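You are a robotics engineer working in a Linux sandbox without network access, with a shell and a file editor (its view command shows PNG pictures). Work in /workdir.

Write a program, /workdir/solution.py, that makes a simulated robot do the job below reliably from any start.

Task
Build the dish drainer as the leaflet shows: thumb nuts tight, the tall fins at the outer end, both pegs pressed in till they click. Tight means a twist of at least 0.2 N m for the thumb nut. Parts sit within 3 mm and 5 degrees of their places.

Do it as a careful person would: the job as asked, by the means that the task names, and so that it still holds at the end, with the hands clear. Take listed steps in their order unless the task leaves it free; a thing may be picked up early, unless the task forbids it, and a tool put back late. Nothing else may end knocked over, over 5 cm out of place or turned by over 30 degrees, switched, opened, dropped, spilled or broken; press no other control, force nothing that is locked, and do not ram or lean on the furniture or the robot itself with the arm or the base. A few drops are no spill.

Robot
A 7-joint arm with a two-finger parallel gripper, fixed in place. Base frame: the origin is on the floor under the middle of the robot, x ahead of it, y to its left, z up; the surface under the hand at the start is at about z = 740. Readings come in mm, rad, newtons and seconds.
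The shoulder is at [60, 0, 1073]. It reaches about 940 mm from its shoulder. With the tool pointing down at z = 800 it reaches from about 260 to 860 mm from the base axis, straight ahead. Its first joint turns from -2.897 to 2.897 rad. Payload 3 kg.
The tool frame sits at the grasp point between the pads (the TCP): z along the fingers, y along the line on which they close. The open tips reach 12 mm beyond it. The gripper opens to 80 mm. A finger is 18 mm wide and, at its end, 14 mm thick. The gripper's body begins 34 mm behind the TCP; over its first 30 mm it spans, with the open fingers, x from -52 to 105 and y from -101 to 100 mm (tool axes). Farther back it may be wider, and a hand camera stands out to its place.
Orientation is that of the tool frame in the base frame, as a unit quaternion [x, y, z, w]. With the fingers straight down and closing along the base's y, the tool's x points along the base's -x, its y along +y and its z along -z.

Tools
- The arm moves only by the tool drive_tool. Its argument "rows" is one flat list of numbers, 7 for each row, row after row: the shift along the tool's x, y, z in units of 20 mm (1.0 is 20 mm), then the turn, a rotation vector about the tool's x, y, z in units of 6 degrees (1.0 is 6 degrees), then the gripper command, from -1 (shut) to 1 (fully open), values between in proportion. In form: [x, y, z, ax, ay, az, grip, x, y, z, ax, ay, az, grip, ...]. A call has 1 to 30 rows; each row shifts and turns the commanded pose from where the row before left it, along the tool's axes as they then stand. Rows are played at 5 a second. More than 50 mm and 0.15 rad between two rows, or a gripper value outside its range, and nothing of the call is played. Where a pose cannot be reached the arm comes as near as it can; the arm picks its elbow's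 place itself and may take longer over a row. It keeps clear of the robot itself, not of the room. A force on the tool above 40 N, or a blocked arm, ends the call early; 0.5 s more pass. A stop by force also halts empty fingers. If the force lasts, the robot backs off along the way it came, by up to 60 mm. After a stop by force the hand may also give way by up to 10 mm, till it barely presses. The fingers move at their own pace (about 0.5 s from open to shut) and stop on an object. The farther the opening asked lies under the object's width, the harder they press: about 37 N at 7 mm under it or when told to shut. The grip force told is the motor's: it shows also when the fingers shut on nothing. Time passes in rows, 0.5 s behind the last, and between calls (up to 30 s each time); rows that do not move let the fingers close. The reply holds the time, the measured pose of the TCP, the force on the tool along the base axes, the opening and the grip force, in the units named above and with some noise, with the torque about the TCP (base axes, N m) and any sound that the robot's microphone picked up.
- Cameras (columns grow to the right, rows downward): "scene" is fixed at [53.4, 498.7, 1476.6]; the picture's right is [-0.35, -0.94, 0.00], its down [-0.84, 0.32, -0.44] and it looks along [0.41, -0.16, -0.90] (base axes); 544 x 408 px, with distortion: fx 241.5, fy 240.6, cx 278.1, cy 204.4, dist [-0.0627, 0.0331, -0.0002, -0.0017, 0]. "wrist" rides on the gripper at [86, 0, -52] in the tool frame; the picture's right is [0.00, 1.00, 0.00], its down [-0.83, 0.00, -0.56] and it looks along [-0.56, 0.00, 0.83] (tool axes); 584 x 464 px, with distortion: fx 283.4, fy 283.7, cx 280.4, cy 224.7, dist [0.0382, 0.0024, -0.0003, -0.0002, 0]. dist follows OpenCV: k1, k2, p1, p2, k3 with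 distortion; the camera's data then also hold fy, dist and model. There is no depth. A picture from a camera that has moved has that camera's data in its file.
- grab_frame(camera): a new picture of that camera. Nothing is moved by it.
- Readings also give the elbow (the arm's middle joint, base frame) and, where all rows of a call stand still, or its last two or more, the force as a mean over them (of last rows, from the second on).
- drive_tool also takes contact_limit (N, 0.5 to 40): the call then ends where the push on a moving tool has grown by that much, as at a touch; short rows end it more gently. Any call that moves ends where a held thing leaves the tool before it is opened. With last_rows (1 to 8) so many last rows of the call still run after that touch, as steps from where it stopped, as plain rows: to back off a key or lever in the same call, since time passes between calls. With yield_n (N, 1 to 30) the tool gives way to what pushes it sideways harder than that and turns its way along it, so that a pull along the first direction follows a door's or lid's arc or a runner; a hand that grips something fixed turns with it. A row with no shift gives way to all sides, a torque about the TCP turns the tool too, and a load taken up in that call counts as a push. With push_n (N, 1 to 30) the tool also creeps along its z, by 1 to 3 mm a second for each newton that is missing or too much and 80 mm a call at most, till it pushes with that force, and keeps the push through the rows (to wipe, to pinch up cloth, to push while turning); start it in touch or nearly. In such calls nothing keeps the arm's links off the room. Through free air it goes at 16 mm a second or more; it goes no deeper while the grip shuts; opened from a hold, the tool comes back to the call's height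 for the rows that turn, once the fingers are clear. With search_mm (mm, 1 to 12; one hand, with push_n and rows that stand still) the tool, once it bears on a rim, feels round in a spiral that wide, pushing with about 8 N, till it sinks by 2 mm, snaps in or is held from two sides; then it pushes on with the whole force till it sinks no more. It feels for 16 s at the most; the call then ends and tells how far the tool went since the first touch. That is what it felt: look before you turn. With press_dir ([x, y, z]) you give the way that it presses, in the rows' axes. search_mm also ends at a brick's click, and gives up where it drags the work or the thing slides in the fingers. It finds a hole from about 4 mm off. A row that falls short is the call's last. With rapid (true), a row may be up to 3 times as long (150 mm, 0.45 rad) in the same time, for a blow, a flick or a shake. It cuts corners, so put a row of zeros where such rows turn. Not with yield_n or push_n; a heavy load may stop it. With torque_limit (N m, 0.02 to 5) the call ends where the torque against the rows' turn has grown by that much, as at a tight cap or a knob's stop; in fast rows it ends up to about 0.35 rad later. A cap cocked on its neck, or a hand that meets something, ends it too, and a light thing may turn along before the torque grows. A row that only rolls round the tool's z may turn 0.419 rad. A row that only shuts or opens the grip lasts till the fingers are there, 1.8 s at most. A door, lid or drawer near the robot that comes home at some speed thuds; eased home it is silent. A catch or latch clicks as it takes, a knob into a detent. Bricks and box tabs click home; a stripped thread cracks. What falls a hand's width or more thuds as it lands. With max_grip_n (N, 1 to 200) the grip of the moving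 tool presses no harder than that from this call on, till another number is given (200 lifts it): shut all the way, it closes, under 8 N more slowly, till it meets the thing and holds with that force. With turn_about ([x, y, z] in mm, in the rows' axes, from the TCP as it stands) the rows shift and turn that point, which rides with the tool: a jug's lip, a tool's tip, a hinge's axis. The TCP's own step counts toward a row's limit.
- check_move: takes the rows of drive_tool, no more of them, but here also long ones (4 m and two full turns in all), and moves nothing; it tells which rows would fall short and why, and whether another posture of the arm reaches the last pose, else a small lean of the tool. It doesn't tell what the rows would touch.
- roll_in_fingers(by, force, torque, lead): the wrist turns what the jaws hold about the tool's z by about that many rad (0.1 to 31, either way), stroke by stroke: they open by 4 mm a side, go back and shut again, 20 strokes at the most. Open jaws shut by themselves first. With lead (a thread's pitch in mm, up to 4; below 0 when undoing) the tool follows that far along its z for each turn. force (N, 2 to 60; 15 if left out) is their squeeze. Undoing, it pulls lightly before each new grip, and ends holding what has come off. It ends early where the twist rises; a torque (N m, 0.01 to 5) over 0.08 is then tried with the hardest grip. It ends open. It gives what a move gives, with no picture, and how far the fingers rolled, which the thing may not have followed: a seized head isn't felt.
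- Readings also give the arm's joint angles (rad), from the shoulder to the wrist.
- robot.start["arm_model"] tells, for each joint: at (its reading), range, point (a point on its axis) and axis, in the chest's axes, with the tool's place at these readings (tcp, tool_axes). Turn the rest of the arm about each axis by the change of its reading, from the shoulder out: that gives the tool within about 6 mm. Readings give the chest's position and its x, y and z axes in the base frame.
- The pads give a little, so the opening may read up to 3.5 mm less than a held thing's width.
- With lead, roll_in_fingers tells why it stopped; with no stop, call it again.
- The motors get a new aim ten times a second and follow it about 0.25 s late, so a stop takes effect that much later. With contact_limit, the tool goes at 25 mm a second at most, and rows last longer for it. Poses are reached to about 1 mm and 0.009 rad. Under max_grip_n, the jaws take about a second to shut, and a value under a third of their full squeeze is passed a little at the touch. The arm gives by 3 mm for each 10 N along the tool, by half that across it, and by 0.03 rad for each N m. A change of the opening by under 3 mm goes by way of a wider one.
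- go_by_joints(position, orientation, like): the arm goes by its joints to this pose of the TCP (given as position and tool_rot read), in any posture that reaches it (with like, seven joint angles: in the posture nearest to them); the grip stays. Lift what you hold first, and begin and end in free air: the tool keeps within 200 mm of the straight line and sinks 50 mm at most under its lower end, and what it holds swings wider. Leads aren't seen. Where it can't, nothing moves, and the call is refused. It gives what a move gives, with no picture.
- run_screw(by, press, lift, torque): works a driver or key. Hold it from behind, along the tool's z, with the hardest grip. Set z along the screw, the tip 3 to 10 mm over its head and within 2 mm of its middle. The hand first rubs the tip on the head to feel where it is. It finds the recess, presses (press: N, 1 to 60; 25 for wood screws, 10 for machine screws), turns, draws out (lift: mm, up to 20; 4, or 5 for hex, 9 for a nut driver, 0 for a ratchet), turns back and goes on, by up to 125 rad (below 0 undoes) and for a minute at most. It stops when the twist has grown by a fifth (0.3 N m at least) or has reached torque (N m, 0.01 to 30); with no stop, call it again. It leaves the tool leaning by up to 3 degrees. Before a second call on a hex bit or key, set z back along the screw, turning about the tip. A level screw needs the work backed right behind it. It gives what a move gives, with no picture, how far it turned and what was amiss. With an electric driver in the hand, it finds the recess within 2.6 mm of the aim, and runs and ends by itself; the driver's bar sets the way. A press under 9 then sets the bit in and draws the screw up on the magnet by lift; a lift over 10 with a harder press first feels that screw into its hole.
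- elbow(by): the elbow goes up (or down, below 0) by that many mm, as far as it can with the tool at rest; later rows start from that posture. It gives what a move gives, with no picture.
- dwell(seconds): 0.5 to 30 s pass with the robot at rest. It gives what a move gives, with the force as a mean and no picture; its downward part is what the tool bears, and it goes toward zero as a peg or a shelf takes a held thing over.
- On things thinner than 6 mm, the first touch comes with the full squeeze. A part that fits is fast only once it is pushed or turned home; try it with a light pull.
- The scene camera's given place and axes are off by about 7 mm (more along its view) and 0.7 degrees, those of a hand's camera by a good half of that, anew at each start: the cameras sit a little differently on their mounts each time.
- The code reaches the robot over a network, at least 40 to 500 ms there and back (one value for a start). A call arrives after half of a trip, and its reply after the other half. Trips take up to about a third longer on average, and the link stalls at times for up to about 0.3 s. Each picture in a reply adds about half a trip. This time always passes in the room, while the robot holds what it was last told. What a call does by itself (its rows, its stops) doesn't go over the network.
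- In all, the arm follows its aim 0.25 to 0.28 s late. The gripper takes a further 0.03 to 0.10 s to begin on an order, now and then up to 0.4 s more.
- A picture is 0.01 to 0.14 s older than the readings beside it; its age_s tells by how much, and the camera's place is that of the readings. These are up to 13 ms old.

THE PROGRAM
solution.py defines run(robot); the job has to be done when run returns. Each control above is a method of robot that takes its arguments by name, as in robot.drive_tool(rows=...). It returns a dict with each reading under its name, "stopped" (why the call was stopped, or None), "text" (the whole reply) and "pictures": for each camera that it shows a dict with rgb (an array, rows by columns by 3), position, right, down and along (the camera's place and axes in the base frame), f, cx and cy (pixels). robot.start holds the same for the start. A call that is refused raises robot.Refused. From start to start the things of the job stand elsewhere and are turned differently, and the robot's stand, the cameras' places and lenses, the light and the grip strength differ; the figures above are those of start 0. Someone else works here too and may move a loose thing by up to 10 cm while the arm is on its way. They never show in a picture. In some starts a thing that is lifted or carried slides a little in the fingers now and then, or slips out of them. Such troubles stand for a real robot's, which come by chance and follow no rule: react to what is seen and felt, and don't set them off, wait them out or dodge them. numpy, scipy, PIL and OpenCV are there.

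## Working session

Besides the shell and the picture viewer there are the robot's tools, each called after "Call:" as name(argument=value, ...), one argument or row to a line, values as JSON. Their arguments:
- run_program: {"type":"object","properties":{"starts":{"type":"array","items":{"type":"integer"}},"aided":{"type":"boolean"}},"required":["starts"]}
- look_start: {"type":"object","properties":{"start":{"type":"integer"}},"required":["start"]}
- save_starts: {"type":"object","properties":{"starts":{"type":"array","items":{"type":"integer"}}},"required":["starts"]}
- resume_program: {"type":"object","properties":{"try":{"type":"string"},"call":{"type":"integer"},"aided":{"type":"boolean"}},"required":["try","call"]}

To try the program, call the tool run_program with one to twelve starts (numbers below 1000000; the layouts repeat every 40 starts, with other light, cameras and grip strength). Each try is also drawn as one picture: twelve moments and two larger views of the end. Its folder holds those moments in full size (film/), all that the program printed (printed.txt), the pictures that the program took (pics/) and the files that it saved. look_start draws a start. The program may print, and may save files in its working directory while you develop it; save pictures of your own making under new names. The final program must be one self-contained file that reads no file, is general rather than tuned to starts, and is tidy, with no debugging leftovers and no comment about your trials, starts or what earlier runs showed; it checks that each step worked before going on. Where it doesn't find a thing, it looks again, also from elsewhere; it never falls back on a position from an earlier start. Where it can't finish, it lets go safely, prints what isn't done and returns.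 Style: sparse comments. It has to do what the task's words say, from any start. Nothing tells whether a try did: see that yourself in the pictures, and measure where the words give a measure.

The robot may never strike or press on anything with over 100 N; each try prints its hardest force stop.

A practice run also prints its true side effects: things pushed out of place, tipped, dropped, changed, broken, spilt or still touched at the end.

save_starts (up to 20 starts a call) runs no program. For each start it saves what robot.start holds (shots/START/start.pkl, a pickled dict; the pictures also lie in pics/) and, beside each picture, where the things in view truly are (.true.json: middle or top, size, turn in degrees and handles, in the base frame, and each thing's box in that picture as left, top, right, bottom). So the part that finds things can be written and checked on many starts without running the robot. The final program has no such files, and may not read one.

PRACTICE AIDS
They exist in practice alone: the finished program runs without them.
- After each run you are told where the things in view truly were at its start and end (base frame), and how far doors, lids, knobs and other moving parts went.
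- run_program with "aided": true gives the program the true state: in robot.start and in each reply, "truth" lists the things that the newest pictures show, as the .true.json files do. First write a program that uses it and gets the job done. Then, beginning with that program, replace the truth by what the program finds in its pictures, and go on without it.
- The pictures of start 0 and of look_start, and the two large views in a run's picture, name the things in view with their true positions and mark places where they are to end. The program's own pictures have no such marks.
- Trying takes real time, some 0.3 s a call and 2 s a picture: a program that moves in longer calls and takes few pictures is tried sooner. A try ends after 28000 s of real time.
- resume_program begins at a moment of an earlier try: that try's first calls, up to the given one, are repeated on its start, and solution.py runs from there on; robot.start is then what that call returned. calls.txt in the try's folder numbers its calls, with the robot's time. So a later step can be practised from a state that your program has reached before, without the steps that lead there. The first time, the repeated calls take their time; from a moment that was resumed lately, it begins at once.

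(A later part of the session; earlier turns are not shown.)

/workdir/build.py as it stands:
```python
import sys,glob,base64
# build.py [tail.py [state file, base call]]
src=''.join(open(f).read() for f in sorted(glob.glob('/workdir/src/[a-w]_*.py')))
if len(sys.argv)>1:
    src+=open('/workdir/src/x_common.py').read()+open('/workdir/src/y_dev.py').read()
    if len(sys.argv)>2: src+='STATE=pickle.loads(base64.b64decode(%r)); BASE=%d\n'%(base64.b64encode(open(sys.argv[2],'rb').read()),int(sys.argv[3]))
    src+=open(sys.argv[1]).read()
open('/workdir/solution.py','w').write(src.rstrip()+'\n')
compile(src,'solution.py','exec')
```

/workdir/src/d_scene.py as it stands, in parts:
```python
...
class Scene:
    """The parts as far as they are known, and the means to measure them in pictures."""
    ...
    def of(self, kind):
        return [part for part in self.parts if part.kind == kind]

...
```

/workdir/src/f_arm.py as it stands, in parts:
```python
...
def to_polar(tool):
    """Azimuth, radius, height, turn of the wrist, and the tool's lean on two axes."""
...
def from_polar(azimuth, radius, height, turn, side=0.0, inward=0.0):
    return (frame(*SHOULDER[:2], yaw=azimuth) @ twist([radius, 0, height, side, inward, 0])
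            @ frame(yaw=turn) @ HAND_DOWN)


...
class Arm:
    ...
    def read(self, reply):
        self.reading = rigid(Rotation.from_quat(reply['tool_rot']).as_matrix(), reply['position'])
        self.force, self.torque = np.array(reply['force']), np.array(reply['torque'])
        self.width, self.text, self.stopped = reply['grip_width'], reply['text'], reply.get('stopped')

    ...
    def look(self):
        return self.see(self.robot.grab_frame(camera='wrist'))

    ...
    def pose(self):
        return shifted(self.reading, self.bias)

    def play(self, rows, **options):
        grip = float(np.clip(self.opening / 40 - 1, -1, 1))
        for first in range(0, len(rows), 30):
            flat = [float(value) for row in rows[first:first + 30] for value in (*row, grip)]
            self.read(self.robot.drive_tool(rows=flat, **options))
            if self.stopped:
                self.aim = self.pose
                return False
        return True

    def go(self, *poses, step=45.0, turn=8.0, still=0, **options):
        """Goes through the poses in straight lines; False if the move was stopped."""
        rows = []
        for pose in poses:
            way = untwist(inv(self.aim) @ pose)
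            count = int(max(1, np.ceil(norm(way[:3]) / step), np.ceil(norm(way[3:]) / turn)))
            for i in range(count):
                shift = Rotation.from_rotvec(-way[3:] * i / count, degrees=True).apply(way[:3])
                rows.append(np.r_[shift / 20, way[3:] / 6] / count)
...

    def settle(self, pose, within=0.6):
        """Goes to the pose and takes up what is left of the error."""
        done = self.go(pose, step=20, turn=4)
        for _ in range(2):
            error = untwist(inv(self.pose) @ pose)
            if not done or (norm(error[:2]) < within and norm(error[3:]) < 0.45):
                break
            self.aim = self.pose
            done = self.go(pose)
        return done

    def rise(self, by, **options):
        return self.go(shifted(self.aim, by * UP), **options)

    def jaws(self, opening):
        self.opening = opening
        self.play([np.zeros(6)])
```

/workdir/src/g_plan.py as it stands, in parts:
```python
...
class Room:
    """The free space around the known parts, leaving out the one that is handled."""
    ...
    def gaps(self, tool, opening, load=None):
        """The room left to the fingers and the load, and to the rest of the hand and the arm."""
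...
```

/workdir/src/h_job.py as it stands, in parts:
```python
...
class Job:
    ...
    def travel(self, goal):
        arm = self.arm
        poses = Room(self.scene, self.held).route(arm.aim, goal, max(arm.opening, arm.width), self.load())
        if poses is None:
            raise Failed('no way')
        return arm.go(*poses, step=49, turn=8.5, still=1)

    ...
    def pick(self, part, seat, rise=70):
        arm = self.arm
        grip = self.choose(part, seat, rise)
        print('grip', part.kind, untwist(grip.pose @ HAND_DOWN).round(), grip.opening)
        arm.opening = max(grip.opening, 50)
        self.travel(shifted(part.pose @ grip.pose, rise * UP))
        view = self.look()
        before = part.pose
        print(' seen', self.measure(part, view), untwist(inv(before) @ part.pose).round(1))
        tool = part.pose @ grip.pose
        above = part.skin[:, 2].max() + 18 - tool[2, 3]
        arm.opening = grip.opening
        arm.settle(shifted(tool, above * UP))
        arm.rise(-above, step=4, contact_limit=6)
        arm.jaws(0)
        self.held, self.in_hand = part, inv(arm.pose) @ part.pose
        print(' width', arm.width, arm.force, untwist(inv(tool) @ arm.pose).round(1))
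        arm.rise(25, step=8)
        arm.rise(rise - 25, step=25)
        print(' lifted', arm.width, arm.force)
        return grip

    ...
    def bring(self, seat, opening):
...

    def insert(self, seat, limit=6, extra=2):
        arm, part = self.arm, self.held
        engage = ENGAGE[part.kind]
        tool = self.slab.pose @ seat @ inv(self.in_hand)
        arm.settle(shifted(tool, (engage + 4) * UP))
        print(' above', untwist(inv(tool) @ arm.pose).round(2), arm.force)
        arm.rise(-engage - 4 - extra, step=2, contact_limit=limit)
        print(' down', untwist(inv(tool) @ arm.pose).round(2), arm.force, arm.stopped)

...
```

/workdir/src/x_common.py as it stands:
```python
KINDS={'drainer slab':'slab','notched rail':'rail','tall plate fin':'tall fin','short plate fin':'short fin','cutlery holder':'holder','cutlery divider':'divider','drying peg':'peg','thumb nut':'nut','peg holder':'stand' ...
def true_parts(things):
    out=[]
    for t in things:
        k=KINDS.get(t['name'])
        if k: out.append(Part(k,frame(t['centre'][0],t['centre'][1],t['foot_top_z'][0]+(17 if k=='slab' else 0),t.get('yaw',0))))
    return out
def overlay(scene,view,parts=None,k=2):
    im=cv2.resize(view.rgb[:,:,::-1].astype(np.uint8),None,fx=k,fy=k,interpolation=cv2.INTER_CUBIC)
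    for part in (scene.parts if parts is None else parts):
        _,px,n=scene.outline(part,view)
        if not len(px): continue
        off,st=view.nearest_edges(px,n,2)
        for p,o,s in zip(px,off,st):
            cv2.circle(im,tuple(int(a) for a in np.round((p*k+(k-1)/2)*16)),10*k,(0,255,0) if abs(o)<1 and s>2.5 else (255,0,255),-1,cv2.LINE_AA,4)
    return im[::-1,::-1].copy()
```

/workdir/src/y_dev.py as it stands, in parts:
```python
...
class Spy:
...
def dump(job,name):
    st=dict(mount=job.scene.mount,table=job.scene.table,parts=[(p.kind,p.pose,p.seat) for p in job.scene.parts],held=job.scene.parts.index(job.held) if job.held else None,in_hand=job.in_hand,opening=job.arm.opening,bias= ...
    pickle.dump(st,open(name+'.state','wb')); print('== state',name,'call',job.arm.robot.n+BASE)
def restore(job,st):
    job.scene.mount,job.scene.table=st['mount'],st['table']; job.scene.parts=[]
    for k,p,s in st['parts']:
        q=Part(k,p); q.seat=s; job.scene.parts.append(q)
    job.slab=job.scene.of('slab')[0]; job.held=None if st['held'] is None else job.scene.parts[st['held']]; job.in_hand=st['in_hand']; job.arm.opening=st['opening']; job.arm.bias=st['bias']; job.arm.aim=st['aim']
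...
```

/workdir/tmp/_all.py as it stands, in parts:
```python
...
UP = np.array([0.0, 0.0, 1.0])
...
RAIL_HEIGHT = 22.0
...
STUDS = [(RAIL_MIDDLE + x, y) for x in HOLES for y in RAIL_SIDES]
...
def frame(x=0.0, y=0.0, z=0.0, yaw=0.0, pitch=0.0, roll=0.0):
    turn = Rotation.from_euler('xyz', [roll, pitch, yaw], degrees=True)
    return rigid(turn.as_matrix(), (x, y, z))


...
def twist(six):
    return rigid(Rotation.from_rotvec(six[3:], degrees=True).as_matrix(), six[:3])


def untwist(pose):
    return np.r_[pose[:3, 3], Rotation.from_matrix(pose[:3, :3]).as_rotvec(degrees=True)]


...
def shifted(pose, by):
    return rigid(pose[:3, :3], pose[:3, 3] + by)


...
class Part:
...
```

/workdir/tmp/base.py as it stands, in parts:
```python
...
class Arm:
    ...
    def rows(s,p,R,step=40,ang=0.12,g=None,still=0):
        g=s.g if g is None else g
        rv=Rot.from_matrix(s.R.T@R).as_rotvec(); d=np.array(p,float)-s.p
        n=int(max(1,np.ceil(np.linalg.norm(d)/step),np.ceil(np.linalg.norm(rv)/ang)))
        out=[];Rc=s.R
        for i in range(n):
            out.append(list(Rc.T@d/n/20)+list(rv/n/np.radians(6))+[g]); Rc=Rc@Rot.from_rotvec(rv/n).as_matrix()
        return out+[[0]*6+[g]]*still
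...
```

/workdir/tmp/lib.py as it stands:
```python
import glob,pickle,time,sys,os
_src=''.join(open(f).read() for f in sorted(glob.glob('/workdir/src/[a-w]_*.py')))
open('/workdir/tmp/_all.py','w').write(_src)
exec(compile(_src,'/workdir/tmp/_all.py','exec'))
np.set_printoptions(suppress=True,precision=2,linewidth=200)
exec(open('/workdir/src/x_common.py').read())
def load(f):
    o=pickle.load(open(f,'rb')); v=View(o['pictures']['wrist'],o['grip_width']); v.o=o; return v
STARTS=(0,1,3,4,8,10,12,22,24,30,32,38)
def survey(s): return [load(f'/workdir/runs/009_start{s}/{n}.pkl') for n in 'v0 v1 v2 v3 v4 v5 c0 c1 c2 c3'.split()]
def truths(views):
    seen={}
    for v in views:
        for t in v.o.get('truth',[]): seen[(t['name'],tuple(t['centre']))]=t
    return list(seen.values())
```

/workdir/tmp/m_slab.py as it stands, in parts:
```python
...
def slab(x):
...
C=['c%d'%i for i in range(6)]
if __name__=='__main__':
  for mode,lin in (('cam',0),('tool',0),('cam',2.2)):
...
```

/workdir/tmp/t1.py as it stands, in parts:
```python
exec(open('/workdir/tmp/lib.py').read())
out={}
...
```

Call:
run_program(
  starts=[0],
  aided=true,
)

```text
start 0: the program ran to its end; ended at 71 s after 47 calls; force stops 0; side effects: none; picture: runs/010_start0/film.png
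truly, at the start (base frame, mm): drainer slab middle [415.0, 458.0, 765.0], turned 143.0 degrees; notched rail middle [291.0, 363.0, 751.0], turned 136.0 degrees; notched rail middle [400.0, 175.0, 751.0], turned 127.0 degrees; tall plate fin middle [135.0, 809.0, 795.0], turned -56.0 degrees; tall plate fin middle [191.0, 724.0, 795.0], turned -56.0 degrees; tall plate fin middle [210.0, 695.0, 795.0], turned -56.0 degrees; short plate fin middle [154.0, 780.0, 779.0], turned -56.0 degrees; short plate fin middle [172.0, 752.0, 779.0], turned -56.0 degrees; short plate fin middle [229.0, 667.0, 779.0], turned -56.0 degrees; cutlery holder middle [776.0, 243.0, 781.0], turned -51.0 degrees; cutlery divider middle [547.0, 211.0, 809.0], turned -51.0 degrees; thumb nut middle [141.0, 447.0, 748.0], turned -35.0 degrees; thumb nut middle [10.0, 569.0, 748.0], turned 104.0 degrees; thumb nut middle [577.0, 67.0, 748.0], turned 40.0 degrees; thumb nut middle [532.0, 26.0, 748.0], turned 5.0 degrees; drying peg middle [583.0, 167.0, 808.0], turned 129.0 degrees
truly, at the end (base frame, mm): drainer slab middle [415.0, 458.0, 765.0], turned 143.0 degrees; notched rail middle [500.0, 452.0, 768.0], turned -37.0 degrees; notched rail middle [445.0, 380.0, 768.0], turned 143.0 degrees; tall plate fin middle [135.0, 809.0, 795.0], turned -56.0 degrees; tall plate fin middle [191.0, 724.0, 795.0], turned -56.0 degrees; tall plate fin middle [210.0, 695.0, 795.0], turned -56.0 degrees; short plate fin middle [154.0, 780.0, 779.0], turned -56.0 degrees; short plate fin middle [172.0, 752.0, 779.0], turned -56.0 degrees; short plate fin middle [229.0, 667.0, 779.0], turned -56.0 degrees; cutlery holder middle [776.0, 243.0, 781.0], turned -51.0 degrees; cutlery divider middle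 [547.0, 211.0, 809.0], turned -51.0 degrees; thumb nut middle [141.0, 447.0, 748.0], turned -35.0 degrees; thumb nut middle [10.0, 569.0, 748.0], turned 104.0 degrees; thumb nut middle [577.0, 67.0, 748.0], turned 40.0 degrees; thumb nut middle [532.0, 26.0, 748.0], turned 5.0 degrees; drying peg middle [618.0, 124.0, 808.0], turned 129.0 degrees
['slab', 'rail', 'rail', 'tall fin', 'tall fin', 'tall fin', 'short fin', 'short fin', 'short fin', 'holder', 'divider', 'nut', 'nut', 'nut', 'nut', 'peg'] [-5.62  0.69 -6.17  0.02  0.   -0.04]
== state survey call 12
grip rail [54.  0. 16.  0. -0.  0.] 34
 seen (np.float64(0.9822485207100592), 169) [-1.3  0.4  0.  -0.  -0.  -0.2]
 width 19.8 [1.2 0.6 0.1] [ 0.5 -1.3 -0.7  0.5  0.  -0.2]
 lifted 19.8 [ 1.3  0.4 -1. ]
 in hand [ 0.19 -0.85 -0.43  0.22 -0.47 -0.03] (np.float64(0.8), 130)
 slab [-0.13 -0.21 -0.   -0.   -0.    0.04] (np.float64(0.9384615384615385), 65)
 above [  0.65  -0.41 -36.03   0.18   0.17  -0.12] [ 0.5 -0.4 -1.5]
 down [-0.76  0.83  0.15  0.   -0.37 -0.01] [-0.4 -1.   0.6] stopped in row 20: the force on the tool changed by as much as was asked; the commanded pose now lies on the row's line, as far along as the tool got
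 placed [ 0.17  0.51 -0.46  0.09 -0.26 -0.07] (np.float64(0.9506172839506173), 162)
grip rail [  0.   0.  16.   0.  -0. 180.] 34
 seen (np.float64(0.9414414414414415), 222) [-0.2 -0.2  0.1  0.   0.  -0.3]
 width 19.8 [ 1.4 -0.5 -1.2] [-0.7  1.3  0.6  0.2  0.1 -0. ]
 lifted 19.8 [ 0.6  0.  -1.4]
 in hand [ 0.47  1.65 -0.32  0.01 -0.01 -0.25] (np.float64(0.7948717948717948), 117)
 slab [ 0.    0.03  0.   -0.    0.   -0.02] (np.float64(0.9863013698630136), 73)
 above [ -0.15  -0.36 -35.72  -0.14  -0.08  -0.26] [ 0.  -0.2 -0.9]
 down [ -0.57   1.09 -31.92   0.    -0.    -0.26] [ 1.8 -0.2 -0.1] stopped in row 5: the force on the tool changed by as much as was asked; the commanded pose now lies on the row's line, as far along as the tool got
 placed [ 0.19 -0.44 -0.1   0.07 -0.06 -0.14] (np.float64(0.9466666666666667), 225)
== state rails call 47
```

```bash
cd /workdir; head -30 runs/010_start0/calls.txt | cut -c1-220; cat > tmp/e2.py <<'E'
def run(robot):
    job=Job(Spy(robot)); arm=job.arm
    def show(tag): print(tag,(arm.pose[:3,3]-arm.aim[:3,3]).round(2),untwist(inv(arm.aim)@arm.pose)[3:].round(2),arm.reading[:3,3],np.array(arm.robot.last['joint angles']))
    for az,r,rel in ((52,570,90),(20,450,-60),(-10,700,10)):
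        job.travel(from_polar(az,r,1000,rel)); show('travel')
        arm.rise(-40,step=20); show('fast')
        for i in range(3): arm.rise(-6,step=2,contact_limit=6); show('guard')
        for i in range(3): arm.rise(6,step=2); show('plain up')
        for i in range(3): arm.rise(-6,step=2); show('plain down')
        for i in range(5): arm.go(shifted(arm.aim,[0.4,0,0])); show('x+')
        for i in range(5): arm.go(shifted(arm.aim,[0,0.4,0])); show('y+')
E
python3 build.py tmp/e2.py
```

```text
1 1.7 s drive_tool
2 1.8 s grab_frame
3 5.5 s drive_tool
4 5.7 s grab_frame
5 8.8 s drive_tool
6 9.0 s grab_frame
7 11.6 s drive_tool
8 11.7 s grab_frame
9 14.8 s drive_tool
10 15.0 s grab_frame
11 18.8 s drive_tool
12 18.9 s grab_frame
13 23.3 s drive_tool
14 23.4 s grab_frame
15 24.9 s drive_tool
16 25.7 s drive_tool
17 26.7 s drive_tool
18 28.8 s drive_tool
19 29.8 s drive_tool
20 31.3 s drive_tool
21 32.4 s drive_tool
22 38.4 s drive_tool
23 38.5 s grab_frame
24 39.8 s drive_tool
25 40.6 s drive_tool
26 45.6 s drive_tool
27 46.7 s drive_tool
28 47.9 s drive_tool
29 49.2 s drive_tool
30 49.4 s grab_frame
```

Call:
run_program(
  starts=[0],
  aided=true,
)

```text
start 0: the program ran to its end; ended at 78 s after 63 calls; force stops 0; side effects: none; picture: runs/011_start0/film.png
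truly, at the start (base frame, mm): drainer slab middle [415.0, 458.0, 765.0], turned 143.0 degrees; notched rail middle [291.0, 363.0, 751.0], turned 136.0 degrees; notched rail middle [400.0, 175.0, 751.0], turned 127.0 degrees; tall plate fin middle [135.0, 809.0, 795.0], turned -56.0 degrees; tall plate fin middle [191.0, 724.0, 795.0], turned -56.0 degrees; tall plate fin middle [210.0, 695.0, 795.0], turned -56.0 degrees; short plate fin middle [154.0, 780.0, 779.0], turned -56.0 degrees; short plate fin middle [172.0, 752.0, 779.0], turned -56.0 degrees; short plate fin middle [229.0, 667.0, 779.0], turned -56.0 degrees; cutlery holder middle [776.0, 243.0, 781.0], turned -51.0 degrees; cutlery divider middle [547.0, 211.0, 809.0], turned -51.0 degrees; thumb nut middle [141.0, 447.0, 748.0], turned -35.0 degrees; thumb nut middle [10.0, 569.0, 748.0], turned 104.0 degrees; thumb nut middle [577.0, 67.0, 748.0], turned 40.0 degrees; thumb nut middle [532.0, 26.0, 748.0], turned 5.0 degrees; drying peg middle [583.0, 167.0, 808.0], turned 129.0 degrees
truly, at the end (base frame, mm): drainer slab middle [415.0, 458.0, 765.0], turned 143.0 degrees; notched rail middle [291.0, 363.0, 751.0], turned 136.0 degrees; notched rail middle [400.0, 175.0, 751.0], turned 127.0 degrees; tall plate fin middle [135.0, 809.0, 795.0], turned -56.0 degrees; tall plate fin middle [191.0, 724.0, 795.0], turned -56.0 degrees; tall plate fin middle [210.0, 695.0, 795.0], turned -56.0 degrees; short plate fin middle [154.0, 780.0, 779.0], turned -56.0 degrees; short plate fin middle [172.0, 752.0, 779.0], turned -56.0 degrees; short plate fin middle [229.0, 667.0, 779.0], turned -56.0 degrees; cutlery holder middle [776.0, 243.0, 781.0], turned -51.0 degrees; cutlery divider middle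 [547.0, 211.0, 809.0], turned -51.0 degrees; thumb nut middle [141.0, 447.0, 748.0], turned -35.0 degrees; thumb nut middle [10.0, 569.0, 748.0], turned 104.0 degrees; thumb nut middle [577.0, 67.0, 748.0], turned 40.0 degrees; thumb nut middle [532.0, 26.0, 748.0], turned 5.0 degrees; drying peg middle [583.0, 167.0, 808.0], turned 129.0 degrees
.18] [-0.15 -0.07  0.13] [483.8 156.7 941.6] [ 0.41 -0.08 -0.05  2.54 -0.01  0.68  1.06]
y+ [-0.67 -0.46  0.08] [-0.15 -0.07  0.13] [483.8 156.7 941.5] [ 0.41 -0.08 -0.05  2.54 -0.01  0.68  1.06]
travel [-0.08 -3.09  1.08] [-0.    0.23  0.  ] [ 748.9 -123.4 1000.5] [-0.02  0.54 -0.2   1.49  0.11  1.12 -0.24]
fast [0.22 1.01 0.58] [0.11 0.11 0.  ] [ 749.2 -119.3  960. ] [-0.02  0.58 -0.19  1.54  0.12  1.04 -0.24]
guard [-1.08 -0.19 -0.32] [0.11 0.11 0.  ] [ 747.9 -120.5  953.1] [ 0.01  0.59 -0.23  1.55  0.14  1.02 -0.26]
guard [-0.98 -0.19 -1.02] [0.11 0.11 0.  ] [ 748.  -120.5  946.4] [ 0.01  0.6  -0.23  1.55  0.15  1.01 -0.26]
guard [-0.68 -0.19 -0.22] [0.11 0.11 0.  ] [ 748.3 -120.5  941.2] [ 0.01  0.6  -0.22  1.56  0.15  1.   -0.26]
plain up [-0.38 -0.09 -0.62] [0.11 0.11 0.  ] [ 748.6 -120.4  946.8] [ 0.01  0.6  -0.22  1.55  0.15  1.01 -0.26]
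plain up [-1.38  0.41 -0.52] [0.11 0.11 0.  ] [ 747.6 -119.9  952.9] [ 0.01  0.59 -0.23  1.55  0.14  1.02 -0.25]
plain up [-0.48  0.11 -0.12] [0.11 0.11 0.  ] [ 748.5 -120.2  959.3] [ 0.01  0.58 -0.23  1.54  0.14  1.03 -0.25]
plain down [-0.78 -0.59 -0.42] [0.11 0.11 0.  ] [ 748.2 -120.9  953. ] [ 0.01  0.59 -0.23  1.55  0.14  1.02 -0.26]
plain down [-0.18 -1.19  0.78] [0.11 0.11 0.  ] [ 748.8 -121.5  948.2] [ 0.01  0.6  -0.22  1.55  0.14  1.02 -0.26]
plain down [-0.78 -1.19  0.58] [0.11 0.11 0.  ] [ 748.2 -121.5  942. ] [ 0.01  0.6  -0.22  1.56  0.15  1.   -0.26]
x+ [-1.18 -1.19  0.78] [0.11 0.11 0.  ] [ 748.2 -121.5  942.2] [ 0.01  0.6  -0.22  1.56  0.15  1.   -0.26]
x+ [-0.98  0.11  0.88] [0.11 0.11 0.  ] [ 748.8 -120.2  942.3] [ 0.01  0.6  -0.22  1.55  0.15  1.   -0.26]
x+ [-0.78 -0.29  0.78] [0.11 0.11 0.  ] [ 749.4 -120.6  942.2] [ 0.01  0.61 -0.22  1.55  0.15  1.   -0.26]
x+ [-1.28 -0.39  0.68] [0.11 0.11 0.  ] [ 749.3 -120.7  942.1] [ 0.01  0.61 -0.22  1.55  0.15  1.   -0.26]
x+ [-1.68 -0.29  0.68] [0.11 0.11 0.  ] [ 749.3 -120.6  942.1] [ 0.01  0.61 -0.22  1.55  0.15  1.   -0.26]
y+ [-1.68 -0.69  0.68] [0.11 0.11 0.  ] [ 749.3 -120.6  942.1] [ 0.01  0.61 -0.22  1.55  0.15  1.   -0.26]
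y+ [-0.08 -0.49 -0.32] [0.11 0.11 0.  ] [ 750.9 -120.   941.1] [ 0.01  0.61 -0.22  1.54  0.15  1.   -0.26]
y+ [-0.68  0.31  1.18] [0.11 0.11 0.  ] [ 750.3 -118.8  942.6] [ 0.01  0.61 -0.22  1.55  0.15  1.   -0.25]
y+ [-0.68 -0.09  1.08] [0.11 0.11 0.  ] [ 750.3 -118.8  942.5] [ 0.01  0.61 -0.22  1.55  0.15  1.   -0.25]
y+ [-0.78 -0.39 -0.42] [0.11 0.11 0.  ] [ 750.2 -118.7  941. ] [ 0.01  0.61 -0.22  1.55  0.15  1.   -0.25]
```

```bash
cd /workdir; head -42 runs/011_start0/printed.txt
```

```text
travel [ 0.76  0.49 -2.52] [-0.07 -0.22  0.07] [411.3 450.9 996.9] [ 0.7   0.15  0.21  2.08 -0.04  0.92 -1.54]
fast [ 0.26 -0.21 -2.62] [-0.18 -0.18  0.07] [410.8 450.2 956.8] [ 0.7   0.21  0.21  2.11 -0.06  0.83 -1.53]
guard [ 0.16 -0.21  0.28] [-0.07 -0.22  0.07] [410.7 450.2 953.7] [ 0.7   0.22  0.21  2.11 -0.06  0.82 -1.53]
guard [-0.84  0.29  0.18] [-0.07 -0.22  0.07] [409.7 450.7 947.6] [ 0.7   0.23  0.21  2.12 -0.06  0.81 -1.52]
guard [-0.84  0.29 -0.42] [-0.07 -0.22  0.07] [409.7 450.7 941. ] [ 0.7   0.24  0.21  2.12 -0.07  0.79 -1.52]
plain up [-0.34  1.19  0.78] [-0.07 -0.22  0.07] [410.2 451.6 948.2] [ 0.7   0.23  0.21  2.12 -0.06  0.81 -1.52]
plain up [ 0.06 -0.61 -0.12] [-0.07 -0.22  0.07] [410.6 449.8 953.3] [ 0.7   0.22  0.21  2.12 -0.06  0.81 -1.53]
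plain up [-0.04 -0.51  0.08] [-0.07 -0.22  0.07] [410.5 449.9 959.5] [ 0.7   0.21  0.21  2.11 -0.06  0.83 -1.53]
plain down [ 0.06 -0.81  0.08] [-0.07 -0.22  0.07] [410.6 449.6 953.5] [ 0.7   0.22  0.21  2.12 -0.06  0.82 -1.53]
plain down [ 0.16 -0.81 -0.22] [-0.18 -0.18  0.07] [410.7 449.6 947.2] [ 0.7   0.23  0.21  2.12 -0.06  0.8  -1.52]
plain down [1.16 1.39 1.48] [-0.07 -0.22  0.07] [411.7 451.8 942.9] [ 0.7   0.24  0.21  2.12 -0.07  0.8  -1.52]
x+ [1.56 0.89 0.28] [-0.07 -0.22  0.07] [412.5 451.3 941.7] [ 0.7   0.24  0.21  2.12 -0.07  0.79 -1.52]
x+ [1.06 0.89 0.48] [-0.07 -0.22  0.07] [412.4 451.3 941.9] [ 0.7   0.24  0.21  2.12 -0.07  0.79 -1.52]
x+ [ 1.26 -0.41 -0.52] [-0.07 -0.22  0.07] [413.  450.  940.9] [ 0.7   0.24  0.21  2.12 -0.07  0.79 -1.52]
x+ [ 0.86 -0.31 -0.42] [-0.07 -0.22  0.07] [413.  450.1 941. ] [ 0.7   0.24  0.21  2.12 -0.07  0.79 -1.52]
x+ [ 0.46 -0.31 -0.42] [-0.07 -0.22  0.07] [413.  450.1 941. ] [ 0.7   0.24  0.21  2.12 -0.07  0.79 -1.52]
y+ [-0.64 -0.51  0.58] [-0.07 -0.22  0.07] [411.9 450.3 942. ] [ 0.7   0.24  0.21  2.12 -0.07  0.79 -1.52]
y+ [-0.14  0.19  0.68] [-0.07 -0.22  0.07] [412.4 451.4 942.1] [ 0.7   0.24  0.21  2.12 -0.07  0.79 -1.52]
y+ [-0.14 -0.31  0.78] [-0.07 -0.22  0.07] [412.4 451.3 942.2] [ 0.7   0.24  0.21  2.12 -0.07  0.79 -1.52]
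y+ [-0.14 -0.71  0.78] [-0.07 -0.22  0.07] [412.4 451.3 942.2] [ 0.7   0.24  0.21  2.12 -0.07  0.79 -1.52]
y+ [-0.24 -1.11 -0.62] [-0.07 -0.22  0.07] [412.3 451.3 940.8] [ 0.7   0.24  0.21  2.12 -0.07  0.79 -1.52]
travel [-1.27  0.74  0.78] [-0.15 -0.07  0.24] [ 481.2  155.9 1000.2] [ 0.41 -0.2  -0.06  2.49 -0.02  0.84  1.07]
fast [-0.87  0.64 -0.82] [-0.11  0.04  0.13] [481.6 155.8 958.6] [ 0.41 -0.12 -0.06  2.53 -0.01  0.73  1.06]
guard [ 0.03 -0.56 -0.62] [-0.11  0.04  0.13] [482.5 154.6 952.8] [ 0.41 -0.11 -0.06  2.54 -0.01  0.71  1.06]
guard [ 0.03 -0.36 -0.92] [-0.15 -0.07  0.13] [482.5 154.8 946.5] [ 0.41 -0.1  -0.06  2.54 -0.01  0.69  1.06]
guard [-0.97 -0.26 -0.32] [-0.15 -0.07  0.13] [481.5 154.9 941.1] [ 0.41 -0.09 -0.06  2.55 -0.01  0.68  1.06]
plain up [-1.17 -0.16 -0.22] [-0.15 -0.07  0.13] [481.3 155.  947.2] [ 0.41 -0.1  -0.06  2.54 -0.01  0.69  1.06]
plain up [-0.77 -0.36 -0.02] [-0.15 -0.07  0.13] [481.7 154.8 953.4] [ 0.41 -0.11 -0.06  2.54 -0.01  0.71  1.06]
plain up [-0.87 -0.36 -0.22] [-0.15 -0.07  0.13] [481.6 154.8 959.2] [ 0.41 -0.12 -0.06  2.53 -0.01  0.73  1.06]
plain down [ 0.33 -0.06 -1.12] [-0.11  0.04  0.13] [482.8 155.1 952.3] [ 0.41 -0.11 -0.06  2.54 -0.01  0.71  1.06]
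plain down [-0.27  0.24 -1.82] [-0.15 -0.07  0.13] [482.2 155.4 945.6] [ 0.41 -0.09 -0.06  2.54 -0.01  0.69  1.06]
plain down [ 0.63 -0.26 -0.12] [-0.15 -0.07  0.13] [483.1 154.9 941.3] [ 0.41 -0.08 -0.06  2.54 -0.01  0.68  1.06]
x+ [ 0.23 -0.26 -0.02] [-0.15 -0.07  0.13] [483.1 154.9 941.4] [ 0.41 -0.08 -0.06  2.54 -0.01  0.68  1.06]
x+ [ 0.73 -0.56 -0.22] [-0.15 -0.07  0.13] [484.  154.6 941.2] [ 0.41 -0.08 -0.06  2.54 -0.01  0.68  1.05]
x+ [-0.77 -0.16 -0.22] [-0.15 -0.07  0.13] [482.9 155.  941.2] [ 0.41 -0.08 -0.06  2.54 -0.01  0.68  1.06]
x+ [-1.17 -0.16 -0.22] [-0.15 -0.07  0.13] [482.9 155.  941.2] [ 0.41 -0.08 -0.06  2.54 -0.01  0.68  1.06]
x+ [-0.67 -0.46 -0.12] [-0.15 -0.07  0.13] [483.8 154.7 941.3] [ 0.41 -0.08 -0.06  2.54 -0.01  0.68  1.05]
y+ [-0.67 -0.76 -0.12] [-0.15 -0.07  0.13] [483.8 154.8 941.3] [ 0.41 -0.08 -0.06  2.54 -0.01  0.68  1.05]
y+ [ 0.13 -0.46  0.78] [-0.15 -0.07  0.13] [484.6 155.5 942.2] [ 0.41 -0.08 -0.06  2.54 -0.01  0.68  1.06]
y+ [ 0.23  0.14 -0.02] [-0.15 -0.07  0.13] [484.7 156.5 941.4] [ 0.41 -0.08 -0.05  2.54 -0.01  0.68  1.06]
y+ [-0.67 -0.06  0.18] [-0.15 -0.07  0.13] [483.8 156.7 941.6] [ 0.41 -0.08 -0.05  2.54 -0.01  0.68  1.06]
y+ [-0.67 -0.46  0.08] [-0.15 -0.07  0.13] [483.8 156.7 941.5] [ 0.41 -0.08 -0.05  2.54 -0.01  0.68  1.06]
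```

```bash
cd /workdir; python3 - <<'E'
import re
p='src/f_arm.py'; s=open(p).read()
a=s.index('    def play('); b=s.index('    def go(')
s=s[:a]+'''    def play(self, rows, **options):
        grip = float(np.clip(self.opening / 40 - 1, -1, 1))
        for first in range(0, len(rows), 30):
            flat = [float(value) for row in rows[first:first + 30] for value in (*row, grip)]
            self.read(self.robot.drive_tool(rows=flat, **options))
            if self.stopped and "row's line" in self.stopped:
                self.aim = shifted(self.aim, UP * (self.pose[2, 3] - self.aim[2, 3]))
                return False
            if self.stopped or 'push_n' in options:
                self.aim = self.pose
                return not self.stopped
        # Each stop scatters a little, so the commanded pose is estimated from many of them.
        error = untwist(inv(self.aim) @ self.pose)
        if np.any(rows) and norm(self.force) < 2.5:
            self.aim = self.aim @ twist(0.25 * np.clip(error, -1.2, 1.2))
        return True

'''+s[b:]
a=s.index('    def settle('); b=s.index('    def rise(')
s=s[:a]+s[b:]
open(p,'w').write(s)
p='src/h_job.py'; s=open(p).read()
s=s.replace("arm.settle(shifted(tool, above * UP))\n        arm.rise(-above, step=4, contact_limit=6)","arm.go(shifted(tool, above * UP), step=15)\n        arm.go(tool, step=4, contact_limit=6)")
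s=s.replace("arm.settle(shifted(tool, (engage + 4) * UP))","arm.go(shifted(tool, (engage + 5) * UP), step=8, turn=2)")
s=s.replace("arm.rise(-engage - 4 - extra, step=2, contact_limit=limit)","arm.go(shifted(tool, -extra * UP), step=2, contact_limit=limit)").replace("limit=6, extra","limit=10, extra")
open(p,'w').write(s)
E
cat > tmp/e3.py <<'E'
def run(robot):
    job=Job(Spy(robot)); restore(job,STATE); sc=job.scene; arm=job.arm; arm.aim=arm.pose
    def show(tag): print(tag,'z %.1f'%(arm.pose[2,3]-job.slab.pose[2,3]),'rel %.0f'%to_polar(arm.pose)[3],arm.force,arm.torque,arm.width,arm.stopped)
    nut=sc.of('nut')[2]; seat=frame(*STUDS[1],RAIL_HEIGHT)
    job.pick(nut,job.slab.pose@seat)
    seat=job.bring(seat,36); job.insert(seat,limit=5)
    dump(job,'nut_on')
    for i in range(3):
        arm.play([np.r_[0,0,0,0,0,2.5]]*2,push_n=3); show('roll')
    print(arm.text)
    o=job.arm.robot.roll_in_fingers(by=6.3,lead=1.0); arm.read(o); show('rif'); print(o['text']); print({k:v for k,v in o.items() if k not in('text','truth','pictures')})
    o=job.arm.robot.roll_in_fingers(by=31,lead=1.0,torque=0.3); arm.read(o); show('rif'); print(o['text'])
    arm.aim=arm.pose; arm.opening=50; arm.rise(50); job.look()
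E
python3 build.py tmp/e3.py runs/010_start0/rails.state 47
```

```text
(no output)
```

Call:
resume_program(
  try="010_start0",
  call=47,
  aided=true,
)

```text
start 0: the program ran to its end; ended at 198 s after 18 calls; force stops 0; side effects: none; picture: runs/012_start0/film.png
truly, at the start (base frame, mm): drainer slab middle [415.0, 458.0, 765.0], turned 143.0 degrees; notched rail middle [291.0, 363.0, 751.0], turned 136.0 degrees; notched rail middle [400.0, 175.0, 751.0], turned 127.0 degrees; tall plate fin middle [135.0, 809.0, 795.0], turned -56.0 degrees; tall plate fin middle [191.0, 724.0, 795.0], turned -56.0 degrees; tall plate fin middle [210.0, 695.0, 795.0], turned -56.0 degrees; short plate fin middle [154.0, 780.0, 779.0], turned -56.0 degrees; short plate fin middle [172.0, 752.0, 779.0], turned -56.0 degrees; short plate fin middle [229.0, 667.0, 779.0], turned -56.0 degrees; cutlery holder middle [776.0, 243.0, 781.0], turned -51.0 degrees; cutlery divider middle [547.0, 211.0, 809.0], turned -51.0 degrees; thumb nut middle [141.0, 447.0, 748.0], turned -35.0 degrees; thumb nut middle [10.0, 569.0, 748.0], turned 104.0 degrees; thumb nut middle [577.0, 67.0, 748.0], turned 40.0 degrees; thumb nut middle [532.0, 26.0, 748.0], turned 5.0 degrees; drying peg middle [583.0, 167.0, 808.0], turned 129.0 degrees
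truly, at the end (base frame, mm): drainer slab middle [415.0, 459.0, 765.0], turned 143.0 degrees; notched rail middle [500.0, 452.0, 768.0], turned -37.0 degrees; notched rail middle [446.0, 380.0, 768.0], turned 143.0 degrees; tall plate fin middle [135.0, 809.0, 795.0], turned -56.0 degrees; tall plate fin middle [191.0, 724.0, 795.0], turned -56.0 degrees; tall plate fin middle [210.0, 695.0, 795.0], turned -56.0 degrees; short plate fin middle [154.0, 780.0, 779.0], turned -56.0 degrees; short plate fin middle [172.0, 752.0, 779.0], turned -56.0 degrees; short plate fin middle [229.0, 667.0, 779.0], turned -56.0 degrees; cutlery divider middle [550.0, 208.0, 809.0], turned -51.0 degrees; thumb nut middle [141.0, 447.0, 748.0], turned -35.0 degrees; thumb nut middle [10.0, 569.0, 748.0], turned 104.0 degrees; thumb nut middle [529.0, 317.0, 789.0], turned -108.0 degrees; thumb nut middle [532.0, 26.0, 748.0], turned 5.0 degrees; drying peg middle [583.0, 167.0, 808.0], turned 129.0 degrees; drying peg middle [618.0, 124.0, 808.0], turned 129.0 degrees
297), 37)
 slab [-0.26  0.09 -0.    0.   -0.   -0.05] (np.float64(0.96875), 64)
 above [ -1.12  -0.19 -14.21   0.07  -0.21  -0.18] [-1.1 -0.6  0.1]
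 down [-1.5   1.11 -8.51  0.07 -0.21 -0.18] [ 0.  -0.5  0. ] stopped in row 6: the force on the tool changed by as much as was asked; the commanded pose now lies on the row's line, as far along as the tool got
== state nut_on call 58
roll z 42.5 rel -101 [-1.5 -2.5 -1.8] [0.04 0.03 0.01] 25.1 None
roll z 42.4 rel -131 [-3.1 -3.6  6.2] [ 0.01 -0.03 -0.02] 25.1 None
roll z 41.6 rel 199 [-0.3 -4.3 -3.5] [-0.02  0.17 -0.01] 25.1 None
time_s: 96.3
position: [528.6, 315.8, 798.6]
tool_rot: [0.896, 0.443, -0.003, 0.0]
force: [-0.3, -4.3, -3.5]
torque: [-0.02, 0.17, -0.01]
grip_width: 25.1
grip_force: 36.7
joint angles: [1.672, 1.033, -1.11, 2.047, 1.216, 0.963, 2.091]
elbow: [107.8, 295.5, 1204.7]
joints allow a turn about the tool's z of: [0.0, -6.283]
chest position: [-0.2, -0.0, 1073.0]
chest axes: [[1.0, 0.0004, 0.0], [-0.0004, 1.0, 0.0], [0.0, 0.0, 1.0]]
rif z 40.8 rel 17 [ 0.  -0.1  1.2] [-0.03  0.01  0.01] 40.8 None
time_s: 132.8
position: [529.0, 317.1, 797.8]
tool_rot: [-0.434, 0.901, -0.001, 0.002]
force: [0.0, -0.1, 1.2]
mean force: [0.17, 0.0, -0.11]
torque: [-0.03, 0.01, 0.01]
grip_width: 40.8
grip_force: 0.0
joint angles: [0.942, 0.546, -0.325, 2.136, 0.342, 0.504, -0.536]
elbow: [217.9, 171.6, 1301.9]
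chest position: [-0.1, -0.0, 1073.0]
chest axes: [[1.0, 0.0, 0.0], [0.0, 1.0, 0.0], [0.0, 0.0, 1.0]]
fingers rolled: 6.301
strokes: 4
{'stopped': None, 'time_s': 132.8, 'position': [529.0, 317.1, 797.8], 'tool_rot': [-0.434, 0.901, -0.001, 0.002], 'force': [0.0, -0.1, 1.2], 'mean force': [0.17, 0.0, -0.11], 'torque': [-0.03, 0.01, 0.01], 'grip_width': 40.8, 'grip_force': 0.0, 'joint angles': [0.942, 0.546, -0.325, 2.136, 0.342, 0.504, -0.536], 'elbow': [217.9, 171.6, 1301.9], 'chest position': [-0.1, -0.0, 1073.0], 'chest axes': [[1.0, 0.0, 0.0], [0.0, 1.0, 0.0], [0.0, 0.0, 1.0]], 'fingers rolled': 6.301, 'strokes': 4}
rif z 38.9 rel -133 [0.8 0.3 0.7] [ 0.02 -0.04 -0.04] 40.4 None
time_s: 196.8
position: [528.9, 317.0, 795.9]
tool_rot: [0.762, 0.648, -0.003, -0.003]
force: [0.8, 0.3, 0.7]
mean force: [0.17, 0.25, 0.08]
torque: [0.02, -0.04, -0.04]
grip_width: 40.4
grip_force: 0.0
joint angles: [0.988, 0.564, -0.37, 2.124, 0.408, 0.527, 2.044]
elbow: [213.5, 178.1, 1297.8]
chest position: [-0.1, -0.0, 1073.0]
chest axes: [[1.0, 0.0, 0.0], [0.0, 1.0, 0.0], [0.0, 0.0, 1.0]]
fingers rolled: 18.326
strokes: 7
```

```bash
cd /workdir; cat runs/012_start0/printed.txt | head -6; cat > tmp/e4.py <<'E'
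def run(robot):
    job=Job(Spy(robot)); restore(job,STATE); sc=job.scene; arm=job.arm; arm.aim=arm.pose
    def show(tag): print(tag,(arm.pose[:3,3]-job.slab.pose[:3,3]).round(1),'rel %.0f'%to_polar(arm.pose)[3],arm.force,arm.torque[2],arm.width,job.arm.robot.last['grip_force'],(arm.stopped or '')[:40])
    def roll(by,step=24,**kw):
        n=int(np.ceil(abs(by)/step)); arm.aim=arm.aim@frame(yaw=by)
        return arm.play([np.r_[0,0,0,0,0,by/n/6]]*n,**kw)
    room=Room(sc,job.held); az,r,z,rel,_,_=to_polar(arm.pose)
    print([(t,round(min(room.gaps(from_polar(az,r,z-8,t),33)[1],30))) for t in range(-110,201,15)])
    c=job.slab.pose@frame(*STUDS[1]); az,r=to_polar(c)[:2]; z0=z
    arm.go(shifted(arm.aim,-1.0*UP)); roll(35,step=8); show('first')
    total=35
    for i in range(15):
        arm.jaws(34); roll(-(65-to_polar(arm.aim)[3])); arm.go(from_polar(az,r,z0-1.5*total/360,65)); arm.opening=0; arm.play([np.zeros(6)],max_grip_n=9)
        ok=roll(170,step=23.9,torque_limit=0.1); total+=65-to_polar(arm.pose)[3]; show('stroke %d %d'%(i,total))
        if not ok: break
    print(arm.stopped)
    arm.jaws(34); arm.go(from_polar(az,r,to_polar(arm.pose)[2],65)); dump(job,'nut_down'); arm.opening=0; arm.play([np.zeros(6)],max_grip_n=200); show('grip')
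    for i in range(14): roll(2); show('tight')
    print(arm.text)
    arm.jaws(36); arm.rise(50); job.look()
E
python3 build.py tmp/e4.py runs/012_start0/nut_on.state 58
```

```text
grip nut [ 0.  0. 15.  0. -0. 15.] 37.5
 seen (np.float64(0.7818181818181819), 55) [-0.7 -0.8  0.  -0.  -0.   0. ]
 width 25.1 [0.8 0.1 0.5] [-1.1 -0.6 -0.1  0.1 -0.1  0.1]
 lifted 25.1 [ 1.  -0.4 -0.5]
 in hand [-1.4  -0.02  0.72  0.12  0.05  0.  ] (np.float64(0.7297297297297297), 37)
 slab [-0.26  0.09 -0.    0.   -0.   -0.05] (np.float64(0.96875), 64)
```

Call:
resume_program(
  try="012_start0",
  call=58,
  aided=true,
)

```text
start 0: the program ran to its end; ended at 223 s after 87 calls; force stops 0; side effects: none; picture: runs/013_start0/film.png
truly, at the start (base frame, mm): drainer slab middle [415.0, 458.0, 765.0], turned 143.0 degrees; notched rail middle [291.0, 363.0, 751.0], turned 136.0 degrees; notched rail middle [400.0, 175.0, 751.0], turned 127.0 degrees; tall plate fin middle [135.0, 809.0, 795.0], turned -56.0 degrees; tall plate fin middle [191.0, 724.0, 795.0], turned -56.0 degrees; tall plate fin middle [210.0, 695.0, 795.0], turned -56.0 degrees; short plate fin middle [154.0, 780.0, 779.0], turned -56.0 degrees; short plate fin middle [172.0, 752.0, 779.0], turned -56.0 degrees; short plate fin middle [229.0, 667.0, 779.0], turned -56.0 degrees; cutlery holder middle [776.0, 243.0, 781.0], turned -51.0 degrees; cutlery divider middle [547.0, 211.0, 809.0], turned -51.0 degrees; thumb nut middle [141.0, 447.0, 748.0], turned -35.0 degrees; thumb nut middle [10.0, 569.0, 748.0], turned 104.0 degrees; thumb nut middle [577.0, 67.0, 748.0], turned 40.0 degrees; thumb nut middle [532.0, 26.0, 748.0], turned 5.0 degrees; drying peg middle [583.0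, 167.0, 808.0], turned 129.0 degrees
truly, at the end (base frame, mm): drainer slab middle [415.0, 458.0, 765.0], turned 143.0 degrees; notched rail middle [499.0, 451.0, 768.0], turned -37.0 degrees; notched rail middle [445.0, 379.0, 768.0], turned 143.0 degrees; tall plate fin middle [135.0, 809.0, 795.0], turned -56.0 degrees; tall plate fin middle [191.0, 724.0, 795.0], turned -56.0 degrees; tall plate fin middle [210.0, 695.0, 795.0], turned -56.0 degrees; short plate fin middle [154.0, 780.0, 779.0], turned -56.0 degrees; short plate fin middle [172.0, 752.0, 779.0], turned -56.0 degrees; short plate fin middle [229.0, 667.0, 779.0], turned -56.0 degrees; cutlery holder middle [776.0, 243.0, 781.0], turned -51.0 degrees; cutlery divider middle [550.0, 207.0, 809.0], turned -51.0 degrees; thumb nut middle [141.0, 447.0, 748.0], turned -35.0 degrees; thumb nut middle [10.0, 569.0, 748.0], turned 104.0 degrees; thumb nut middle [528.0, 316.0, 787.0], turned -108.0 degrees; thumb nut middle [532.0, 26.0, 748.0], turned 5.0 degrees; peg holder middle [583.0, 167.0, 758.0], turned -51.0 degrees
.03 25.5 10.1 
stroke 2 546 [ 113.7 -142.5   44.5] rel -105 [0.  0.5 0.6] -0.06 25.6 9.5 
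stroke 3 717 [ 113.5 -143.    43.8] rel -106 [-0.5 -2.2  0.4] -0.02 24.7 10.4 
stroke 4 887 [ 113.7 -142.8   42.7] rel -106 [-2.4 -1.5  0.6] -0.02 25.5 10.1 
stroke 5 1058 [ 113.9 -143.5   42.5] rel -106 [-3.3 -4.   2. ] 0.0 25.4 10.1 
stroke 6 1229 [ 114.2 -143.3   41.5] rel -106 [-0.2 -5.2  0. ] 0.01 25.0 10.5 
stroke 7 1399 [ 114.1 -142.7   40.7] rel -105 [-1.4 -2.3 -0.2] -0.01 25.3 10.2 
stroke 8 1570 [ 113.8 -142.5   39.6] rel -106 [ 1.5 -2.5 -0.7] -0.02 25.6 9.6 
stroke 9 1741 [ 113.6 -143.1   39.5] rel -106 [ 0.7 -6.2  0.7] 0.03 24.8 10.6 
stroke 10 1912 [ 113.2 -142.5   38.7] rel -106 [-0.8 -3.6  2.1] -0.03 25.4 10.7 
stroke 11 2083 [ 114.  -143.6   37.7] rel -106 [-0.6 -5.2  0.3] -0.02 25.7 10.0 
stroke 12 2210 [ 113.6 -143.    37. ] rel -62 [0.1 0.8 1.1] -0.02 25.1 11.9 stopped in row 8: the torque grew by the
stopped in row 8: the torque grew by the amount asked; the commanded pose is now the measured one
== state nut_down call 127
grip [ 113.2 -142.3   37.4] rel 65 [-3.3 -0.8  0.8] 0.02 25.0 37.4 
tight [ 113.2 -142.3   37.5] rel 64 [-3.  -0.4  0.5] 0.1 25.0 37.2 
tight [ 113.2 -142.3   37.5] rel 62 [-2.1  0.6  1.6] 0.1 25.0 37.3 
tight [ 113.2 -142.3   37.5] rel 59 [-2.  -2.4  4. ] 0.18 25.0 37.0 
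tight [ 113.2 -142.3   37.5] rel 58 [-1.9 -2.2  0.1] 0.11 25.0 37.2 
tight [ 113.4 -142.1   37.6] rel 56 [-1.9 -1.8  1.4] 0.17 25.0 37.0 
tight [ 113.4 -142.    37.6] rel 54 [-1.5 -2.7  0.9] 0.26 25.0 37.1 
tight [ 113.5 -141.7   37.6] rel 52 [-2.6 -2.7  3.5] 0.14 25.0 37.2 
tight [ 113.5 -141.3   37.6] rel 49 [-2.6 -3.   3.9] 0.17 24.7 37.0 
tight [ 113.7 -141.4   37.6] rel 47 [-1.  -0.4  3. ] 0.13 24.6 37.0 
tight [ 113.7 -141.4   37.6] rel 46 [1.4 2.4 0.8] 0.22 24.6 37.1 
tight [ 113.6 -141.7   37.7] rel 44 [1.1 1.7 0.7] 0.21 24.2 36.9 
tight [ 113.5 -141.8   37.6] rel 42 [-1.3  1.1  0. ] 0.16 24.2 36.8 
tight [ 113.6 -141.8   37.6] rel 40 [-2.5  0.8  0.9] 0.31 24.2 37.1 
tight [ 113.7 -141.7   37.6] rel 38 [-0.1  0.4  0.3] 0.34 24.2 36.5 
time_s: 220.7
position: [528.4, 317.1, 794.6]
tool_rot: [-0.586, 0.811, 0.001, -0.002]
force: [-0.1, 0.4, 0.3]
torque: [0.01, 0.08, 0.34]
grip_width: 24.2
grip_force: 36.5
joint angles: [0.387, 0.534, 0.194, 2.14, -0.206, 0.487, -0.513]
elbow: [267.8, 101.4, 1304.6]
joints allow a turn about the tool's z of: [3.316, -3.665]
chest position: [-0.1, -0.0, 1073.0]
chest axes: [[1.0, 0.0, 0.0], [0.0, 1.0, 0.0], [0.0, 0.0, 1.0]]
```

```bash
cd /workdir; head -5 runs/013_start0/printed.txt; cat > tmp/ov.py <<'E'
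exec(open('/workdir/tmp/lib.py').read())
# ov.py out cols scale files...
def scene_of(v):
    sc=Scene(); sc.mount=v.o['mount']
    for k,p,s in v.o['parts']:
        q=Part(k,p); q.seat=s; sc.parts.append(q)
    sc.table=sc.of('slab')[0].pose[2,3]-17 if sc.of('slab') else 740
    return sc
if __name__=='__main__':
    out,cols,k=sys.argv[1],int(sys.argv[2]),float(sys.argv[3]); ims=[]
    for f in sys.argv[4:]:
        v=load(f); im=cv2.resize(overlay(scene_of(v),v,[] if 'RAW' in os.environ else None),None,fx=k/2,fy=k/2,interpolation=cv2.INTER_AREA)
        cv2.putText(im,f.split('/')[-1][:-4],(3,16),0,0.55,(0,0,255),2); ims.append(im)
    while len(ims)%cols: ims.append(np.zeros_like(ims[0]))
    cv2.imwrite(out,np.vstack([np.hstack(ims[i:i+cols]) for i in range(0,len(ims),cols)]))
E
ls runs/012_start0/*.pkl runs/013_start0/*.pkl runs/010_start0/*.pkl | tr '\n' ' '; python3 tmp/ov.py tmp/v.png 3 0.9 runs/010_start0/p023.pkl runs/010_start0/p030.pkl runs/012_start0/*.pkl runs/013_start0/*.pkl
```

```text
[(-110, 30), (-95, 30), (-80, 30), (-65, 27), (-50, 6), (-35, -6), (-20, -9), (-5, -8), (10, 3), (25, 25), (40, 8), (55, -7), (70, -15), (85, -12), (100, 13), (115, 27), (130, 6), (145, -6), (160, -9), (175, -8), (190, 3)]
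first [ 114.4 -142.4   44.7] rel -106 [-1.4 -2.6  0. ] 0.0 25.2 36.4 
stroke 0 205 [ 113.8 -142.1   46.3] rel -105 [-1.8 -0.2  1. ] 0.0 25.1 8.5 
stroke 1 376 [ 113.6 -142.8   45.2] rel -106 [ 0.8 -3.1 -0.5] 0.03 25.5 10.1 
stroke 2 546 [ 113.7 -142.5   44.5] rel -105 [0.  0.5 0.6] -0.06 25.6 9.5 
runs/010_start0/p002.pkl runs/010_start0/p004.pkl runs/010_start0/p006.pkl runs/010_start0/p008.pkl runs/010_start0/p010.pkl runs/010_start0/p012.pkl runs/010_start0/p014.pkl runs/010_start0/p023.pkl runs/010_start0/p030.pkl runs/010_start0/p032.pkl runs/010_start0/p041.pkl runs/010_start0/p047.pkl runs/012_start0/p049.pkl runs/012_start0/p056.pkl runs/012_start0/p065.pkl runs/013_start0/p145.pkl 
```

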